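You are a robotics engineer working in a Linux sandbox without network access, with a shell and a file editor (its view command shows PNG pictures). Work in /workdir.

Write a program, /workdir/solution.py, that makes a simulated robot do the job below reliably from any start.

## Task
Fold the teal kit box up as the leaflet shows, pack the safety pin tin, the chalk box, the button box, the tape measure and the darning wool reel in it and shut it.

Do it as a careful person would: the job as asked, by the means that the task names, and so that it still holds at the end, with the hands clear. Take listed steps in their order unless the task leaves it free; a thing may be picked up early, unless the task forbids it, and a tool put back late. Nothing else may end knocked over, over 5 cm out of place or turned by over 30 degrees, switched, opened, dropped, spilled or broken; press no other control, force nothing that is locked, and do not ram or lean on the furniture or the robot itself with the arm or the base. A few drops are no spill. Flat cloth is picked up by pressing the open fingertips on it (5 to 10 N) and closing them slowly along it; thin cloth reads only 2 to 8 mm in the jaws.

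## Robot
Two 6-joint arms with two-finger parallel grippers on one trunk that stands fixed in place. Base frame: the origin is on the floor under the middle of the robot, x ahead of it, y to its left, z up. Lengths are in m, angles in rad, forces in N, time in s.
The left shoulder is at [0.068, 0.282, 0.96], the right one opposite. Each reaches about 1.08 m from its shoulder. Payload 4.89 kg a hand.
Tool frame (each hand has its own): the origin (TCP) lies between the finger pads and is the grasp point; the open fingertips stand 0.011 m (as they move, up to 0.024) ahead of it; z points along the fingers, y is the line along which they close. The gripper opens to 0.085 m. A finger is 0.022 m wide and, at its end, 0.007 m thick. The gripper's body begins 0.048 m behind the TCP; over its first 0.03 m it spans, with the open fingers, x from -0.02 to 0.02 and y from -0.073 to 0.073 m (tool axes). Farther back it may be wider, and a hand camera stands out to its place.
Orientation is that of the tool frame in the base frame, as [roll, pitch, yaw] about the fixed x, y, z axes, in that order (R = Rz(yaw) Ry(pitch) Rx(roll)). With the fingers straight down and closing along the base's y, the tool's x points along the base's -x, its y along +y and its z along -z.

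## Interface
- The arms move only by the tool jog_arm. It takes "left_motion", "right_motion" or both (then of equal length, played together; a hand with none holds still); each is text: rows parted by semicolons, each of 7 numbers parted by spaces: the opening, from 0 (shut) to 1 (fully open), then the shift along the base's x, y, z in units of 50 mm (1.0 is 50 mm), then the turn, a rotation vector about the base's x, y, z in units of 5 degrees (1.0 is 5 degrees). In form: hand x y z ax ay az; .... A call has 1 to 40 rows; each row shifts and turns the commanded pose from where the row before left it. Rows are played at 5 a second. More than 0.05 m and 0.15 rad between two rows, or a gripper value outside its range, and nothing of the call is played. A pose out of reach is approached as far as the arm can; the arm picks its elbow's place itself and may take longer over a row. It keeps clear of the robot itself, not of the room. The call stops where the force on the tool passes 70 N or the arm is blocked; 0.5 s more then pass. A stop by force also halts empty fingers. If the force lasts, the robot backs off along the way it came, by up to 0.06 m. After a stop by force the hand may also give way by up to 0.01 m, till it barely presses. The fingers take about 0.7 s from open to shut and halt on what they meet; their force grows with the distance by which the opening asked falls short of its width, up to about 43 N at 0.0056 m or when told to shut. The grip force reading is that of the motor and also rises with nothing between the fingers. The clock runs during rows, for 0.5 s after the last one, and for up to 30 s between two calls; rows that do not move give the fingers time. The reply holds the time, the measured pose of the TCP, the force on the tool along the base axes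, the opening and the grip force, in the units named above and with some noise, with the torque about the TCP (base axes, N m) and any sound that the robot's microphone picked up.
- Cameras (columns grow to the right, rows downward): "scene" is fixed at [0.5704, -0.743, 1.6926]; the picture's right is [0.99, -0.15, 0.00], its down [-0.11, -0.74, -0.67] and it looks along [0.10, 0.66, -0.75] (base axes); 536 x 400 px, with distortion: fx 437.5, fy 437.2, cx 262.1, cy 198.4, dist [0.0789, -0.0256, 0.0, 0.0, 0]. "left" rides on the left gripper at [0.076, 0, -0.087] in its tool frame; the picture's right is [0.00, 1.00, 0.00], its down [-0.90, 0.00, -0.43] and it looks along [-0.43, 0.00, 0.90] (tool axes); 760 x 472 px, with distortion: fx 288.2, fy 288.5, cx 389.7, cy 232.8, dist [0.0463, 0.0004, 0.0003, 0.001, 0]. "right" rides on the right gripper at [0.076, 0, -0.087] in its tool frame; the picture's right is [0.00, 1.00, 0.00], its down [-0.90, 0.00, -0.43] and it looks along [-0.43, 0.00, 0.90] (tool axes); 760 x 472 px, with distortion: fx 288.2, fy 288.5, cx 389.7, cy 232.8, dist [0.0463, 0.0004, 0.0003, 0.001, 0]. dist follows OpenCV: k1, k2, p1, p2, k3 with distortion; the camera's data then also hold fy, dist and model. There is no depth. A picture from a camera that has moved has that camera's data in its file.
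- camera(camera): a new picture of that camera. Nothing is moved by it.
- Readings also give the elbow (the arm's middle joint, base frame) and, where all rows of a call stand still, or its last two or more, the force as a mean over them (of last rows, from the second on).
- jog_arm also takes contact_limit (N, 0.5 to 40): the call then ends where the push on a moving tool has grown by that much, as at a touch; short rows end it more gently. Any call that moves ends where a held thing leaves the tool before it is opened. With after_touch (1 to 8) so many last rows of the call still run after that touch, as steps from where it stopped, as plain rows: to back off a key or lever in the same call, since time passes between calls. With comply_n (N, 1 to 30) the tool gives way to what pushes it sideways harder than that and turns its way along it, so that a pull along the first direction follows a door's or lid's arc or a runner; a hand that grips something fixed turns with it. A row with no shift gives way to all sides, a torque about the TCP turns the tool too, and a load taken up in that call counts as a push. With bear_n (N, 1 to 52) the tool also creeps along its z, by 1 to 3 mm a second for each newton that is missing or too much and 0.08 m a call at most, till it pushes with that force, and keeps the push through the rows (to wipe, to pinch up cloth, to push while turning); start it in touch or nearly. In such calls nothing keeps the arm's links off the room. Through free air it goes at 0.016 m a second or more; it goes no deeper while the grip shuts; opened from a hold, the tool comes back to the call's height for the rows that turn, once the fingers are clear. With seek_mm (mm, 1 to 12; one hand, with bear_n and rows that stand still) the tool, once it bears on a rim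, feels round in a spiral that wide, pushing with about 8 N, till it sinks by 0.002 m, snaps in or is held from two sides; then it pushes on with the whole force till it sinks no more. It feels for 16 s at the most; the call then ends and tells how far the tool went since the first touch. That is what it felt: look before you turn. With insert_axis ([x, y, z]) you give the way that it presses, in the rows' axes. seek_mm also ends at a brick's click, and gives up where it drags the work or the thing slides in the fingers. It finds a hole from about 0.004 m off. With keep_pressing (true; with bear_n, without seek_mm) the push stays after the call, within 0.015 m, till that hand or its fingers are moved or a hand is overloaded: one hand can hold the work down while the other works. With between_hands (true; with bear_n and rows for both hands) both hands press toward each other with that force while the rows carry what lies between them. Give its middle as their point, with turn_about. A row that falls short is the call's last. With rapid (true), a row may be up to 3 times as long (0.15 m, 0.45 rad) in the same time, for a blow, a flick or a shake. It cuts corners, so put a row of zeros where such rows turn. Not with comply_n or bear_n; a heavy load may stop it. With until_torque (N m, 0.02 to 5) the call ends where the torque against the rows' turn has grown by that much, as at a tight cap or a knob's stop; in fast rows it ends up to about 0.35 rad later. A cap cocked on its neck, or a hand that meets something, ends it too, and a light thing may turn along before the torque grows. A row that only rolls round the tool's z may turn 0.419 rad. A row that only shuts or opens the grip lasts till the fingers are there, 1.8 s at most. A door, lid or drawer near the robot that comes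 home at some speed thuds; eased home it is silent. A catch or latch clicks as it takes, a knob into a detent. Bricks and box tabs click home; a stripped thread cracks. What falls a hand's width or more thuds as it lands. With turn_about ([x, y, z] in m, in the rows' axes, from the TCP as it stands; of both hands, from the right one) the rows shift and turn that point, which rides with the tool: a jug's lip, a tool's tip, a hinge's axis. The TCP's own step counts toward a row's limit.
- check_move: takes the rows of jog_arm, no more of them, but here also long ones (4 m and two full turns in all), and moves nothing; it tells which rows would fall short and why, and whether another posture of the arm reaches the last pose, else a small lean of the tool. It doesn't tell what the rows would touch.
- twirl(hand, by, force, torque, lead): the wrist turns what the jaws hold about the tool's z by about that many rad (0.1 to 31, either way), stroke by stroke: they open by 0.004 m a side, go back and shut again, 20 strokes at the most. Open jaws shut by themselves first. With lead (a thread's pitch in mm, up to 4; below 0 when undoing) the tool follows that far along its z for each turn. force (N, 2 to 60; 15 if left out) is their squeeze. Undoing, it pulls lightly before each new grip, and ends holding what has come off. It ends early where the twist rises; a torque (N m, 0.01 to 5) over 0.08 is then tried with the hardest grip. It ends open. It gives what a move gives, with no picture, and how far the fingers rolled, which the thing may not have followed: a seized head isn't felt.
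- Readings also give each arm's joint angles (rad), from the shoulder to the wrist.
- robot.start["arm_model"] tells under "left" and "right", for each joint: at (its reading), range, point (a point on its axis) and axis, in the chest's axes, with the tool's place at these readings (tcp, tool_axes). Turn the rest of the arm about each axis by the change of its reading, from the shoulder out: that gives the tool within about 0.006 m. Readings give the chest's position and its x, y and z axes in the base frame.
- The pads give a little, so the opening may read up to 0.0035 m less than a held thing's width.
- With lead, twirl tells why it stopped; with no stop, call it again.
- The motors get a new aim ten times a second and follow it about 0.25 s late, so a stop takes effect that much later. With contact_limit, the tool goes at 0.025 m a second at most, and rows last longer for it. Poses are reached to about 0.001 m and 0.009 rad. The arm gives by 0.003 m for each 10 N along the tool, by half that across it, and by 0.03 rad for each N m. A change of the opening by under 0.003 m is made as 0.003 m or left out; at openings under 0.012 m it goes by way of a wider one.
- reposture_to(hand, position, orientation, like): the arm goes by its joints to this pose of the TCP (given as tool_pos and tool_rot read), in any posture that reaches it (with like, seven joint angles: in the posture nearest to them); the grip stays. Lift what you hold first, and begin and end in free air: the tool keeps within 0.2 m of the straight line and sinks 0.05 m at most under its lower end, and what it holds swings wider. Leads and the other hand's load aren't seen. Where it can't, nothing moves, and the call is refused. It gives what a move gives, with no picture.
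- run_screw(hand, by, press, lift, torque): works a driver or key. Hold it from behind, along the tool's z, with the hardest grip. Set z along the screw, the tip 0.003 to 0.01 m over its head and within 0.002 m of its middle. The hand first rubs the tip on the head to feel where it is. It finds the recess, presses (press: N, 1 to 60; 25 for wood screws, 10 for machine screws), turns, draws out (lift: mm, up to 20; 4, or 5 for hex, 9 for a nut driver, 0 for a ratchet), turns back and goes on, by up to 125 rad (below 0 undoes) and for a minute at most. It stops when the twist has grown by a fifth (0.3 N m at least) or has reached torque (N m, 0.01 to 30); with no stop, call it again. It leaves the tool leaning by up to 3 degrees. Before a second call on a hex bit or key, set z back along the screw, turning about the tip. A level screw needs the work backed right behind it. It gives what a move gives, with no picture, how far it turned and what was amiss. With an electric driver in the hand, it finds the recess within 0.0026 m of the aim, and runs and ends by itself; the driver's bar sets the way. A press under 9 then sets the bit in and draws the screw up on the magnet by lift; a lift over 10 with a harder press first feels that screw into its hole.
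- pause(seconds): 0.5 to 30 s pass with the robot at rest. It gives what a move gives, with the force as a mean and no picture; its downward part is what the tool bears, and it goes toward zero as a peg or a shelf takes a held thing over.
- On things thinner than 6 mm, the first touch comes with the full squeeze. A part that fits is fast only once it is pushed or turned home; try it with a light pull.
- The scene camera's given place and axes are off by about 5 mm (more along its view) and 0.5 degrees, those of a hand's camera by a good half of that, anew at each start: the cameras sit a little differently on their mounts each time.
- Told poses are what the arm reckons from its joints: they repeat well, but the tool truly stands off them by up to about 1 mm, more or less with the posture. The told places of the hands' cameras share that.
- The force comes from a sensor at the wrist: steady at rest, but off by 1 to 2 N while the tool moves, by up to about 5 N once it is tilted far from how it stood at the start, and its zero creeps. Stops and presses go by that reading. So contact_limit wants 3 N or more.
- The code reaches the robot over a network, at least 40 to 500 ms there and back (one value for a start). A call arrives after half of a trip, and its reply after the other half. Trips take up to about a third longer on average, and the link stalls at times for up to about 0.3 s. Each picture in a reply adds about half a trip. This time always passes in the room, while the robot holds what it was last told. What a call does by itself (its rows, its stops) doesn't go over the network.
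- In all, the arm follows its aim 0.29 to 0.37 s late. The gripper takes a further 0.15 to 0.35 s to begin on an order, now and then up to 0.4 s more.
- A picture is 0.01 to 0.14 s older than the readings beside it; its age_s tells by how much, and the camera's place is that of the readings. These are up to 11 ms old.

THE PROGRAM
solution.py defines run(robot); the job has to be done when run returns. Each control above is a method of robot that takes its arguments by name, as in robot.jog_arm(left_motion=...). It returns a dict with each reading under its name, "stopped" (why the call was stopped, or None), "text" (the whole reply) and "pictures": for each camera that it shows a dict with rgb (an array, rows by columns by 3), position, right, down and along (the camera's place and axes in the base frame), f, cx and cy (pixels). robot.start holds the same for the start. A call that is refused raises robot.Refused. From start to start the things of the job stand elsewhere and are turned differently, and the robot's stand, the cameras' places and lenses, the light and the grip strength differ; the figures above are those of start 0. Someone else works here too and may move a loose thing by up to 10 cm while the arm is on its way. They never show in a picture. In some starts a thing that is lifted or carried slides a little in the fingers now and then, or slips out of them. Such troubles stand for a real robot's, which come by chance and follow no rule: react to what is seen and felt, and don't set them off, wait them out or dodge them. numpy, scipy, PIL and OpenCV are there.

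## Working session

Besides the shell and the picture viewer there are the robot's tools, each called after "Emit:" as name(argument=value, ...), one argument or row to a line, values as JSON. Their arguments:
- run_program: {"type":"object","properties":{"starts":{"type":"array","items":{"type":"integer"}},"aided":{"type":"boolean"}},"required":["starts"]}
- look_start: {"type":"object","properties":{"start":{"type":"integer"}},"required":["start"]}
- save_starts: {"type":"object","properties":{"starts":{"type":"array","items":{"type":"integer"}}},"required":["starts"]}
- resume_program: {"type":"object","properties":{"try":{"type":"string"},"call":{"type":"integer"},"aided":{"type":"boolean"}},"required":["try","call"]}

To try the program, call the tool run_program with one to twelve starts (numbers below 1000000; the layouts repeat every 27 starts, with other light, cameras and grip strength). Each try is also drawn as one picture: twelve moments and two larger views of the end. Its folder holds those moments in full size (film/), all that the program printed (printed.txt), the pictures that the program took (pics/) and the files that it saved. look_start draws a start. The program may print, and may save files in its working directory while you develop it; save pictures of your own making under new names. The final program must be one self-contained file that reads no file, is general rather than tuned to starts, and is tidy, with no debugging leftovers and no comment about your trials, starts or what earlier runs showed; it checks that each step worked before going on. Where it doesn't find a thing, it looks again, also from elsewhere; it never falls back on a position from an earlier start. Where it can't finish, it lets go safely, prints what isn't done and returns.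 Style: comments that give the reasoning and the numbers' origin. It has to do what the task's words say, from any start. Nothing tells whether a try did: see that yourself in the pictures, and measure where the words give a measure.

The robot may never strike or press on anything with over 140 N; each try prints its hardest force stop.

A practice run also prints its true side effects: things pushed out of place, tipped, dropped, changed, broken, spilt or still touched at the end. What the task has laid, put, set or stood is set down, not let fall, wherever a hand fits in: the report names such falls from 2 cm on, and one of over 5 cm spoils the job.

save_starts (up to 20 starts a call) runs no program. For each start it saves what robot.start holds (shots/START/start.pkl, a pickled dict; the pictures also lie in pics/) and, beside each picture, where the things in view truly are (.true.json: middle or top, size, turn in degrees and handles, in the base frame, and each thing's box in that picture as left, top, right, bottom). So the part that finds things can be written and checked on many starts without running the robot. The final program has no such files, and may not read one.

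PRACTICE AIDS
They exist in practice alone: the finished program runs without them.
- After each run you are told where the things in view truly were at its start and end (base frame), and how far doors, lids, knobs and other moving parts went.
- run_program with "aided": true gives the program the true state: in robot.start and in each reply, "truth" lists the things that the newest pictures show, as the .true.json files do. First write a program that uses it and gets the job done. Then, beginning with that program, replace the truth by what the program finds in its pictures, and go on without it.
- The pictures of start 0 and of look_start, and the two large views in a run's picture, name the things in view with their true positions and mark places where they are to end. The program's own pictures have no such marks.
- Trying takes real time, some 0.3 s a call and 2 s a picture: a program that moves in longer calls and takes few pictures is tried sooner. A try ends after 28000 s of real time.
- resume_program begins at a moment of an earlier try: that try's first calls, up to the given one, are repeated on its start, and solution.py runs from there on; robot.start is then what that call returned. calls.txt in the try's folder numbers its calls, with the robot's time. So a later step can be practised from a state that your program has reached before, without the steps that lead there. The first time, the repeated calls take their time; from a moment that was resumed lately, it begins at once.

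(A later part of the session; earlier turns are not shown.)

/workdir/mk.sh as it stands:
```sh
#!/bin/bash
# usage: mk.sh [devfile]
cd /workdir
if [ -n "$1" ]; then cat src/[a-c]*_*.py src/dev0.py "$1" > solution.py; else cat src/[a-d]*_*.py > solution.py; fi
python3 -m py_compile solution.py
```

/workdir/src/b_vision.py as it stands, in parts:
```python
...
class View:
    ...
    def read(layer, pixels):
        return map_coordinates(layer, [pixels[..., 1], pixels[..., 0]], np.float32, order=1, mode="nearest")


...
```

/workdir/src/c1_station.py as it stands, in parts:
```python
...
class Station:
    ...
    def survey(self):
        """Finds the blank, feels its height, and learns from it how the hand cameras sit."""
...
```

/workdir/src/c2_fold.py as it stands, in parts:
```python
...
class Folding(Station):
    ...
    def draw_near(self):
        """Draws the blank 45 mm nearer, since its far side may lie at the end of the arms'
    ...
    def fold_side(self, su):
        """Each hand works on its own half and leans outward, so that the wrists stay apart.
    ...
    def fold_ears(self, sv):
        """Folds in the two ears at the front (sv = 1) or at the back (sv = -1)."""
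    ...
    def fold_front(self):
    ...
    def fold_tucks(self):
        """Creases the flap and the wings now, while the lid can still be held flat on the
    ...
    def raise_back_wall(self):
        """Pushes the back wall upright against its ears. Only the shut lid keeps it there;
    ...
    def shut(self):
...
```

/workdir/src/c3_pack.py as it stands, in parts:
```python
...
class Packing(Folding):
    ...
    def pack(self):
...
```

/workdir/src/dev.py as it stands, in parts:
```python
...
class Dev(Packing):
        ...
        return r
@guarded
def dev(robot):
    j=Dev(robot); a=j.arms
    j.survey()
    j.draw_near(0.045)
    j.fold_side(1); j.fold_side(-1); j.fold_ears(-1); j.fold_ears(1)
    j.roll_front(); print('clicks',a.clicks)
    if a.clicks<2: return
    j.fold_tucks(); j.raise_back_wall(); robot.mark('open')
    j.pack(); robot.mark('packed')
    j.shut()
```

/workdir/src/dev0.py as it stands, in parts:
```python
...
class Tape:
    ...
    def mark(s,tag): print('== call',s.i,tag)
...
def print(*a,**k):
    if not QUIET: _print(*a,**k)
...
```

```bash
cd /workdir; cat src/b_vision.py
```

```text
# ---------------------------------------------------------------- the blank
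# The box's own axes: u away from the robot, v to the left (toward the front wall), w up
# from the board; the origin is under the middle of the floor. The sizes are those of the
# kit box, from crease to crease.
U, V, W = np.eye(3)
CARD = 0.003          # thickness; the creases lie at half of it
HALF = 0.0865         # half the floor
SIDE = 0.054          # height of a side
WALL = 0.054          # height of the front and back walls
RIDGE = 0.006         # width of the strip on top of the front wall
INNER = 0.052         # height of the inner wall
LID = 0.162           # length of the lid
LID_HALF = 0.082      # half its width
TUCK = 0.0453         # depth of its wings and its flap
EAR_HINGE = 0.0835    # half the length of a side


class Panel:
    """A stiff part of the blank. Lying flat, it reaches from its crease along `out`;
    its outline is given in mm as (distance from the crease, place along the crease)."""

    def __init__(self, parent, crease, out, outline, along=None):
        self.parent, self.out = parent, out
        self.crease = crease + CARD / 2 * W
        along = np.abs(np.cross(out, W)) if along is None else along
        corners = self.crease + np.array(outline) / 1000 @ np.array([out, along])
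        clockwise = np.cross(corners[1] - corners[0], corners[2] - corners[1])[2] < 0
        self.corners = corners[::-1] if clockwise else corners
        # Points on its rim and all over it, for keeping clear of it.
        rim = np.vstack([np.linspace(start, end, int(np.linalg.norm(end - start) / 0.005) + 2)
                         for start, end in zip(corners, np.roll(corners, -1, 0))])
        self.body = np.vstack([rim.mean(0) + part * (rim - rim.mean(0)) for part in (1, 0.7, 0.35)])


def strip(depth, half, end_half=None):
    """Outline of a panel that is alike on both sides of its middle."""
    depth, half, end_half = 1000 * depth, 1000 * half, 1000 * (end_half or half)
    return [(0, -half), (depth, -end_half), (depth, end_half), (0, half)]


def ear_name(su, sv):
    return "%s %s ear" % (SIDES[su], "front" if sv > 0 else "back")


SIDES = {1: "far", -1: "near"}
EAR = [(0, 4), (60.5, 4), (60.5, 41.8), (40.5, 52), (0, 52)]
WING = [(0, -5.5), (7, -7.5), (17.5, -13.3), (31.5, -29.3), (45, -54.5), (45, -138.7), (0, -156.7)]
PANELS = {
    "floor": Panel(None, -HALF * V, V, strip(2 * HALF, HALF)),
    "front wall": Panel("floor", HALF * V, V, strip(WALL, 0.0885)),
    "ridge": Panel("front wall", (HALF + WALL) * V, V, strip(RIDGE, 0.0844)),
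    "inner wall": Panel("ridge", (HALF + WALL + RIDGE) * V, V, strip(INNER, 0.0844, 0.0814)),
    **{SIDES[su] + " tab": Panel("inner wall", vec(su * 0.0485, HALF + WALL + RIDGE + INNER, 0), V,
                                 strip(0.0027, 0.0175)) for su in SIDES},
    "back wall": Panel("floor", -HALF * V, -V, strip(WALL, HALF)),
    "lid": Panel("back wall", -(HALF + WALL) * V, -V, strip(LID, LID_HALF)),
    "flap": Panel("lid", -(HALF + WALL + LID) * V, -V, strip(TUCK, 0.077, 0.066)),
    **{SIDES[su] + " side": Panel("floor", su * HALF * U, su * U, strip(SIDE, EAR_HINGE)) for su in SIDES},
    **{SIDES[su] + " wing": Panel("lid", vec(su * LID_HALF, -HALF - WALL, 0), su * U, WING) for su in SIDES},
    **{ear_name(su, sv): Panel(SIDES[su] + " side", vec(su * HALF, sv * EAR_HINGE, 0), sv * V, EAR, su * U)
       for su in SIDES for sv in (1, -1)},
}


class Box:
    """Where the box is and how far each crease is folded (degrees)."""

    def __init__(self, origin, yaw, angles=None):
        self.origin, self.yaw, self.axes = np.array(origin, float), yaw, turn("z", yaw)
        self.angles = angles or dict.fromkeys(PANELS, 0.0)

    def folded(self, angles):
        return Box(self.origin, self.yaw, {**self.angles, **angles})

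    def local(self, points):
        return (points - self.origin) @ self.axes

    def world(self, points):
        return self.origin + np.array(points, float) @ self.axes.T

    def frames(self):
        """For each panel the turn and shift that take it from the flat blank to its place."""
        frames = {None: (self.axes, self.origin)}
        for name, panel in PANELS.items():
            axes, shift = frames[panel.parent]
            spin = cv2.Rodrigues(np.cross(panel.out, W) * np.radians(self.angles[name]))[0]
            frames[name] = axes @ spin, shift + axes @ (panel.crease - spin @ panel.crease)
        del frames[None]
        return frames

    def body(self):
        """Points on all that stands up round the floor."""
        return np.vstack([PANELS[name].body @ axes.T + shift
                          for name, (axes, shift) in self.frames().items() if name != "floor"])

    def faces(self, eye):
        """For each panel the corners and the normal of the face that looks toward `eye`,
        and the offset of that face from the panel's middle."""
        faces = {}
        for name, (axes, shift) in self.frames().items():
            corners = PANELS[name].corners @ axes.T + shift
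            lift = np.copysign(CARD / 2, (eye - corners[0]) @ axes[:, 2])
            faces[name] = corners + lift * axes[:, 2], axes[:, 2], lift
        return faces


FLAT_FACES = Box(np.zeros(3), 0).faces(W)


# ---------------------------------------------------------------- pictures
class View:
    """A picture with its camera. `error` holds how the camera truly sits: its turn and
    shift on the mount (camera axes), and the shift of the whole hand (base axes)."""

    def __init__(self, camera, picture, error):
        self.camera = camera
        self.rgb = picture["rgb"].astype(np.float32)
        self.matrix = np.array([[picture["f"], 0, picture["cx"]],
                                [0, picture.get("fy", picture["f"]), picture["cy"]], [0, 0, 1]])
        self.dist = np.array(picture.get("dist", np.zeros(5)), float)
        told = np.array([picture[key] for key in ("right", "down", "along")]).T
        self.told = np.array(picture["position"]), Rotation.from_matrix(told).as_matrix()
        self.correct(error)
        # The colour cast changes from picture to picture. Most dull pixels (board, gripper,
        # floor) are grey, and so tell it.
        smooth = cv2.GaussianBlur(self.rgb, (0, 0), 0.7)
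        most, least = smooth.max(2), smooth.min(2)
        dull = smooth[(least > 0.72 * most) & (most > 25) & (most < 235)]
        if len(dull):
            smooth = smooth / np.median(dull / dull[:, 1:2], 0)
        self.hsv = cv2.cvtColor(smooth, cv2.COLOR_RGB2HSV)
        red, green, blue = smooth.transpose(2, 0, 1)
        # The card has green and blue alike and over twice its red, in light and in shade.
        self.teal = (green > 1.45 * red + 4) & (abs(blue - green) < 0.2 * green + 2)
        self.tealness = (green + blue) / 2 - red
        self.hidden = np.zeros(red.shape, np.uint8)

    def correct(self, error):
        place, axes = self.told
        self.eye, self.axes = place + axes @ error[3:6] + error[6:], axes @ cv2.Rodrigues(error[:3])[0]

    def project(self, points):
        seen = (points - self.eye) @ self.axes
        x, y = np.moveaxis(seen[..., :2] / np.maximum(seen[..., 2:], 0.01), -1, 0)
        k1, k2, p1, p2, k3 = self.dist
        r2 = np.minimum(x * x + y * y, 4)
        gain = 1 + r2 * (k1 + r2 * (k2 + r2 * k3))
        bent = np.stack([x * gain + 2 * p1 * x * y + p2 * (r2 + 2 * x * x),
                         y * gain + 2 * p2 * x * y + p1 * (r2 + 2 * y * y)], -1)
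        return bent * np.diag(self.matrix)[:2] + self.matrix[:2, 2]

    def rays(self, pixels):
        flat = cv2.undistortPoints(np.array(pixels, float).reshape(-1, 1, 2), self.matrix, self.dist)[:, 0]
        return np.c_[flat, np.ones(len(flat))] @ self.axes.T

    def on_level(self, pixel, height):
        ray = self.rays(pixel)[0]
        return self.eye + ray * (height - self.eye[2]) / ray[2]

    def holds(self, pixels, margin=3):
        return np.all((pixels > margin) & (pixels < vec(*self.rgb.shape[1::-1]) - 1 - margin), -1)

    def hide(self, points):
        """Marks the part of the picture that a body with these points on it may cover."""
        points = points[(points - self.eye) @ self.axes[:, 2] > 0.02]
        if len(points):
            cv2.fillConvexPoly(self.hidden, cv2.convexHull(self.project(points).astype(np.int32)), 1)

    def clear(self, pixels):
        return self.holds(pixels, 6) & (self.read(self.hidden, pixels) == 0)

    @staticmethod
    def read(layer, pixels):
        return map_coordinates(layer, [pixels[..., 1], pixels[..., 0]], np.float32, order=1, mode="nearest")


def first_hit(faces, eye, rays):
    """For each ray the number of the nearest face that it meets, or -1."""
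    nearest, hit = np.full(len(rays), np.inf), np.full(len(rays), -1)
    for number, (corners, normal, _) in enumerate(faces.values()):
        reach = (corners[0] - eye) @ normal / (rays @ normal + 1e-12)
        inward = np.cross(normal, np.roll(corners, -1, 0) - corners)
        inside = np.all((eye + reach[:, None] * rays) @ inward.T >= np.sum(corners * inward, 1), 1)
        closer = inside & (reach > 0) & (reach < nearest)
        nearest[closer], hit[closer] = reach[closer], number
    return hit


class Edges:
    """Points on the panels' rims at which a picture should change from teal to another
    colour: to the background, or to the card's brown cut edge."""

    def __init__(self, view, box, names=PANELS, spacing=0.005):
        self.view = view
        faces, frames = box.faces(view.eye), box.frames()
        rows = []
        for name in names:
            panel, (axes, shift), lift = PANELS[name], frames[name], faces[name][2]
            for start, end in zip(panel.corners, np.roll(panel.corners, -1, 0)):
                length = np.linalg.norm(end - start)
                along = (end - start) / length
                flat = start + np.arange(0.003, length - 0.002, spacing)[:, None] * along
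                # A rim is a cut edge unless the next panel joins it there.
                cut = first_hit(FLAT_FACES, W, flat + 0.001 * np.cross(along, W) - W) < 0
                flat = flat + lift * W
                points = flat @ axes.T + shift
                pixels = view.project(points)
                tangent = view.project(points + 0.001 * axes @ along) - pixels
                normal = tangent[:, ::-1] * (1, -1) / (np.linalg.norm(tangent, axis=1)[:, None] + 1e-9)
                outward = view.project(points + 0.001 * axes @ np.cross(along, W)) - pixels
                normal *= np.sign(np.sum(normal * outward, 1))[:, None]
                brown = np.sum((view.project(points - 2 * lift * axes[:, 2]) - pixels) * normal, 1) * cut
                rows.append(np.c_[np.full(len(flat), list(PANELS).index(name)), flat, pixels, normal, brown])
        rows = np.vstack(rows)
        rows = rows[view.clear(rows[:, 4:6])]
        if len(rows):
            inner, near, far = (first_hit(faces, view.eye, view.rays(rows[:, 4:6] + step * rows[:, 6:8]))
                                for step in (-2, 1.5, 4))
            seen = first_hit(faces, view.eye, view.rays(rows[:, 4:6] - 0.3 * rows[:, 6:8])) == rows[:, 0]
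            rows = rows[seen & (inner >= 0) & ((rows[:, 8] > 2) | (near < 0) & (far < 0))]
        self.panel, self.flat = rows[:, 0].astype(int), rows[:, 1:4]
        self.pixels, self.normals = rows[:, 4:6], rows[:, 6:8]

    def match(self, reach):
        """Looks up to `reach` pixels across each rim for the nearest such change.
        Returns which points have one, and keeps how far off it is."""
        steps = np.arange(-reach - 2, reach + 2.1, 0.5)
        across = self.pixels[:, None] + steps[:, None] * self.normals[:, None]
        sideways = self.normals[:, None, ::-1] * (1, -1)
        tealness = sum(self.view.read(self.view.tealness, across + k * sideways) for k in (-1.5, 0, 1.5)) / 3
        teal = self.view.read(self.view.teal, across)
        inside, outside = tealness[:, :-8], tealness[:, 8:]
        fall = tealness[:, 3:-5] - tealness[:, 5:-3]
        good = (teal[:, :-8] > 0.5) & (np.minimum(outside, tealness[:, 6:-2]) < 0.4 * inside) & (fall > 3)
        good &= fall >= maximum_filter1d(fall, 5, axis=1)
        best = np.argmax(good / (1 + abs(steps[4:-4])), 1)
        row = np.arange(len(best))
        before, peak, after = (tealness[row, best + 3 + k] - tealness[row, best + 5 + k] for k in (-1, 0, 1))
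        self.offsets = steps[best + 4] + 0.25 * np.clip((after - before) / (2 * peak - before - after + 1e-6), -1, 1)
        self.found = good[row, best]
        return self.found

    def misses(self, frames):
        """How many pixels the model's rims lie outside the matched ones."""
        axes, shifts = (np.array(part)[self.panel] for part in zip(*frames.values()))
        pixels = self.view.project(np.einsum("nij,nj->ni", axes, self.flat) + shifts)
        return (np.sum((pixels - self.pixels) * self.normals, 1) - self.offsets)[self.found]


def match_edges(views, box, reach, names=PANELS):
    edges = [Edges(view, box, names) for view in views]
    for part in edges:
        part.match(reach)
    return edges


def agreement(views, box, names=PANELS):
    """How many rim points are seen where the model has them, and how many should be."""
    found = np.concatenate([part.found for part in match_edges(views, box, 2, names)])
    return found.sum(), len(found)


def fit_edges(views, build, spreads, reaches):
    """Finds the changes, scaled by their usual sizes (`spreads`), for which the rims of
    `build(changes)` lie best on those in the pictures. Stray matches count for little."""
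    changes = np.zeros(len(spreads))
    for reach in reaches:
        edges = match_edges(views, build(changes * spreads), reach)

        def costs(changes):
            frames = build(changes * spreads).frames()
            misses = np.concatenate([part.misses(frames) for part in edges]) / (reach / 4)
            return np.r_[np.sign(misses) * np.sqrt(np.log1p(misses ** 2)) * reach / 8, changes]

        changes = least_squares(costs, changes, max_nfev=12).x
    return changes * spreads


def fit_box(views, box, loose=(), reaches=(8, 4, 2)):
    """The box's place and turn, and the angles of the `loose` creases."""
    def build(changes):
        angles = {name: box.angles[name] + change for name, change in zip(loose, changes[3:])}
        return Box(box.origin + (*changes[:2], 0), box.yaw + changes[2], {**box.angles, **angles})

    return build(fit_edges(views, build, vec(0.01, 0.01, 3, *[6] * len(loose)), reaches))


def scan_crease(views, box, name, angles):
    """Tries a crease at all these angles; returns the box with the one that fits best."""
    moved = [name]
    for other, panel in PANELS.items():
        if panel.parent in moved:
            moved.append(other)

    def score(angle):
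        found, wanted = agreement(views, box.folded({name: angle}), moved)
        return found - 0.3 * (wanted - found)

    return box.folded({name: max(angles, key=score)})


def seek_box(views, box, any_height=False):
    """Shifts and turns the model till it covers the most teal and the least of anything
    else. Coarse, but it reaches as far as the two overlap. Returns the box and its score."""
    votes = []
    for view in views:
        pixels = np.dstack(np.meshgrid(*[np.arange(0, size, 4) for size in view.teal.shape[::-1]]))
        votes.append(np.where(view.teal[::4, ::4], 1, -1) * view.clear(pixels))

    def score(box):
        total = 0
        for view, vote in zip(views, votes):
            covered = np.zeros(vote.shape, np.uint8)
            for corners, _, _ in box.faces(view.eye).values():
                cv2.fillConvexPoly(covered, np.round(view.project(corners) * 4).astype(np.int32), 1, shift=4)
            total += vote[covered > 0].sum()
        return total

    ray = (box.origin - views[0].eye) / np.linalg.norm(box.origin - views[0].eye)
    moves = [(U, 0), (V, 0), (0 * U, 250)] + [(ray, 0)] * any_height
    best = score(box)
    for step in (0.032, 0.016, 0.008, 0.004, 0.002):
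        while True:
            tried = [Box(box.origin + sign * step * shift, box.yaw + sign * step * spin, box.angles)
                     for shift, spin in moves for sign in (1, -1)]
            scores = [score(other) for other in tried]
            if max(scores) <= best:
                break
            box, best = tried[np.argmax(scores)], max(scores)
    return box, best


def find_blank(views):
    """Looks for the flat blank with no idea of its place: tries the biggest teal patch of
    each picture at the heights of a work top. Returns None if nothing has its outline."""
    found = []
    for view in views:
        count, _, stats, middles = cv2.connectedComponentsWithStats(view.teal.astype(np.uint8))
        if count > 1:
            middle = middles[1 + np.argmax(stats[1:, cv2.CC_STAT_AREA])]
            guesses = [Box(view.on_level(middle, height) + 0.06 * V, 0) for height in (0.78, 0.93)]
            others = [other for other in views if other is not view]
            found += [seek_box([view] + others, guess, any_height=True) for guess in guesses]
    if not found:
        return None
    box = max(found, key=lambda pair: pair[1])[0]
    for view in views:
        seen, wanted = agreement([view], fit_box([view], box))
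        if seen > max(80, 0.4 * wanted):
            return box
    return None


# ---------------------------------------------------------------- the things to pack
RING = np.array([(np.cos(a), np.sin(a)) for a in np.arange(24) * np.pi / 12])


class Item:
    """A thing to pack. Lengths are in mm: `size` (long, short, high), `band` (how far down
    from its top its colour goes) and `slot` (its place in the box, where its long side lies
    along u or, if `turned`, along v). `hues` (degrees) and `saturation` (least) give its
    colour; without them it is white."""

    def __init__(self, name, size, band, slot, turned=False, hues=None, saturation=None):
        self.name, self.hues, self.saturation = name, hues, saturation
        self.half, self.slot, self.turned = vec(*size) / 2000, vec(*slot, 0) / 1000, turned
        self.round = size[0] == size[1]
        rim = (RING if self.round else np.sign(RING[3::6])) * self.half[:2]
        self.outline = np.vstack([np.c_[rim, np.full(len(rim), self.half[2] - down)] for down in (0, band / 1000)])
        # Points all over it, for keeping clear of it.
        rim = RING if self.round else grid(*[np.linspace(-1, 1, 11)] * 2)
        self.body = np.vstack([np.c_[rim * part, np.full(len(rim), up)]
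                               for part, up in ((0.5, 1), (1, 1), (1, 0), (1, -1))]) * self.half

    def masks(self, view):
        """Its colour at several thresholds: in a wall's shadow it is only a fifth as bright."""
        hue, saturation, value = view.hsv.transpose(2, 0, 1)
        if self.hues is None:
            return [(saturation < 0.22) & (value > least) for least in (24, 36, 55, 85, 115, 150, 190)]
        coloured = (hue - self.hues[0]) % 360 < self.hues[1] - self.hues[0]
        return [coloured & (saturation > self.saturation + more) & (value > least)
                for more, least in ((0, 16), (0, 30), (0.1, 30))]

    def sightings(self, view):
        """For each patch of its colour: the view, and how far it reaches in 24 directions."""
        for mask in self.masks(view):
            mask = cv2.morphologyEx(mask.astype(np.uint8), cv2.MORPH_OPEN, np.ones((3, 3)))
            for contour in cv2.findContours(mask, cv2.RETR_EXTERNAL, cv2.CHAIN_APPROX_SIMPLE)[0]:
                if cv2.contourArea(contour) > max(60, 0.6 * cv2.contourArea(cv2.convexHull(contour))):
                    yield view, (contour[:, 0] @ RING.T).max(0) + 0.4


class Lie:
    """How an item lies: its middle and axes, and by what part of its size that misses the pictures."""

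    def __init__(self, item, middle, axes, misfit=0.0):
        self.item, self.middle, self.axes, self.misfit = item, middle, axes, misfit

    @property
    def tilt(self):
        return np.degrees(np.arccos(min(abs(self.axes[2, 2]), 1)))

    @property
    def body(self):
        return self.middle + self.item.body @ self.axes.T

    @property
    def bottom(self):
        return self.body[:, 2].min()

    def room(self, points):
        """How far it keeps from these points."""
        local = abs((points - self.middle) @ self.axes)
        if self.item.round:
            local[:, 0], local[:, 1] = np.hypot(local[:, 0], local[:, 1]), 0
        return np.linalg.norm(np.maximum(local - self.item.half, 0), axis=1).min(initial=1)

    def carried(self, start, end):
        """How it lies when the hand that holds it has gone from one waypoint to another."""
        spin = end.axes @ start.axes.T
        return Lie(self.item, end.tip + spin @ (self.middle - start.tip), spin @ self.axes)

    def reach(self, view):
        """How far its colour should reach in the picture, in 24 directions."""
        return (view.project(self.middle + self.item.outline @ self.axes.T) @ RING.T).max(0)


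def fit_item(guess, sightings, rise=1e-4, tilt=0.1):
    """Lays an item's outline on its patches. `rise` (m) and `tilt` (degrees) tell by how
    much its height and slope may differ from the guess."""
    spreads = vec(0.05, 0.05, rise, *np.radians((tilt, tilt, 90)))

    def build(changes):
        changes = changes * spreads
        return Lie(guess.item, guess.middle + changes[:3], cv2.Rodrigues(changes[3:])[0] @ guess.axes)

    def misses(lie):
        return np.concatenate([lie.reach(view) - reach for view, reach in sightings])

    lie = build(least_squares(lambda changes: np.r_[misses(build(changes)), changes], np.zeros(6),
                              loss="soft_l1", x_scale=[0.1, 0.1, 1, 1, 1, 0.1], max_nfev=25).x)
    size = np.mean([reach.mean() for _, reach in sightings])
    lie.misfit = np.percentile(abs(misses(lie)), 75) / size      # a quarter of the outline may be hidden
    return lie


def spot_item(item, view, level, allowed):
    """The patch that fits an item best if it lies flat on a level, at a place that is
    `allowed`. Returns how it lies and the sighting, or None."""
    found = []
    for sighting in item.sightings(view):
        reach = sighting[1]
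        middle = view.on_level(reach @ RING / 12, level + item.half[2])
        size = view.matrix[0, 0] * item.half[0] / ((middle - view.eye) @ view.axes[:, 2])
        if allowed(middle) and 0.5 * size < reach.mean() < 2 * size:
            found += [(fit_item(Lie(item, middle, turn("z", yaw)), [sighting]), sighting)
                      for yaw in ((0,) if item.round else (0, 60, 120))]
    return min(found, key=lambda pair: pair[0].misfit, default=None)


def settle_item(lie, sightings, level):
    """How an item lies by pictures from two places: flat, unless a slope fits much better.
    They tell its height to about 3 mm; if it is that near the level below it, it lies on it."""
    flat = fit_item(lie, sightings, rise=0.02)
    if abs(flat.bottom - level) < 0.005:
        flat = fit_item(Lie(lie.item, flat.middle + (level - flat.bottom) * W, flat.axes), sightings)
    if flat.misfit < 0.04:
        return flat
    guesses = [turn("z", yaw) @ turn(axis, slope) @ flat.axes
               for axis in "xy" for slope in (-70, -25, 25, 70) for yaw in (0, 45)]
    sloping = min((fit_item(Lie(lie.item, flat.middle, axes), sightings, 0.02, 30) for axes in guesses),
                  key=lambda other: other.misfit)
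    return sloping if sloping.misfit < 0.6 * flat.misfit and sloping.tilt > 10 else flat


def nearest_patch(view, item, expected):
    """Of an item's patches the one that reaches most nearly as expected, and by how many
    pixels it differs. The median is taken, since a part of it may be hidden."""
    found = [(reach, np.median(abs(reach - expected))) for _, reach in item.sightings(view)]
    return min(found, key=lambda pair: pair[1], default=(expected, np.inf))


# The first three lie in a row from the front wall to the back, the round ones left and
# right of the middle one: so each leaves room for the fingers that set down the next.
ITEMS = [
    Item("safety pin tin", (60, 40, 18), 6, (0, 46.5), hues=(-20, 12), saturation=0.5),
    Item("chalk box", (54, 44, 17), 17, (-3, -4), turned=True, hues=(205, 245), saturation=0.38),
    Item("button box", (60, 34, 18), 18, (0, -51.5), hues=(13, 33), saturation=0.6),
    Item("tape measure", (50, 50, 18), 17, (48, -4), turned=True, hues=(34, 62), saturation=0.56),
    Item("darning wool reel", (44, 44, 20), 1, (-51, -4), turned=True),
]
```

```bash
cd /workdir; python3 - <<'E'
s=open('src/dev.py').read()
i=s.index('@guarded')
s=s[:i]+'''@guarded
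def dev(robot):
    j=Dev(robot); a=j.arms
    j.survey()
    j.draw_near()
    j.fold_side(1); j.fold_side(-1); j.fold_ears(-1); j.fold_ears(1); robot.mark('ears')
    j.fold_front(); print('clicks',a.clicks)
    j.fold_tucks(); j.raise_back_wall(); robot.mark('open')
    j.pack(); robot.mark('packed')
    j.shut()
'''
open('src/dev.py','w').write(s)
E
./mk.sh src/dev.py; ls runs | tail -5
```

```text
042_start2
043_start1
043_start15
043_start22
043_start29
```

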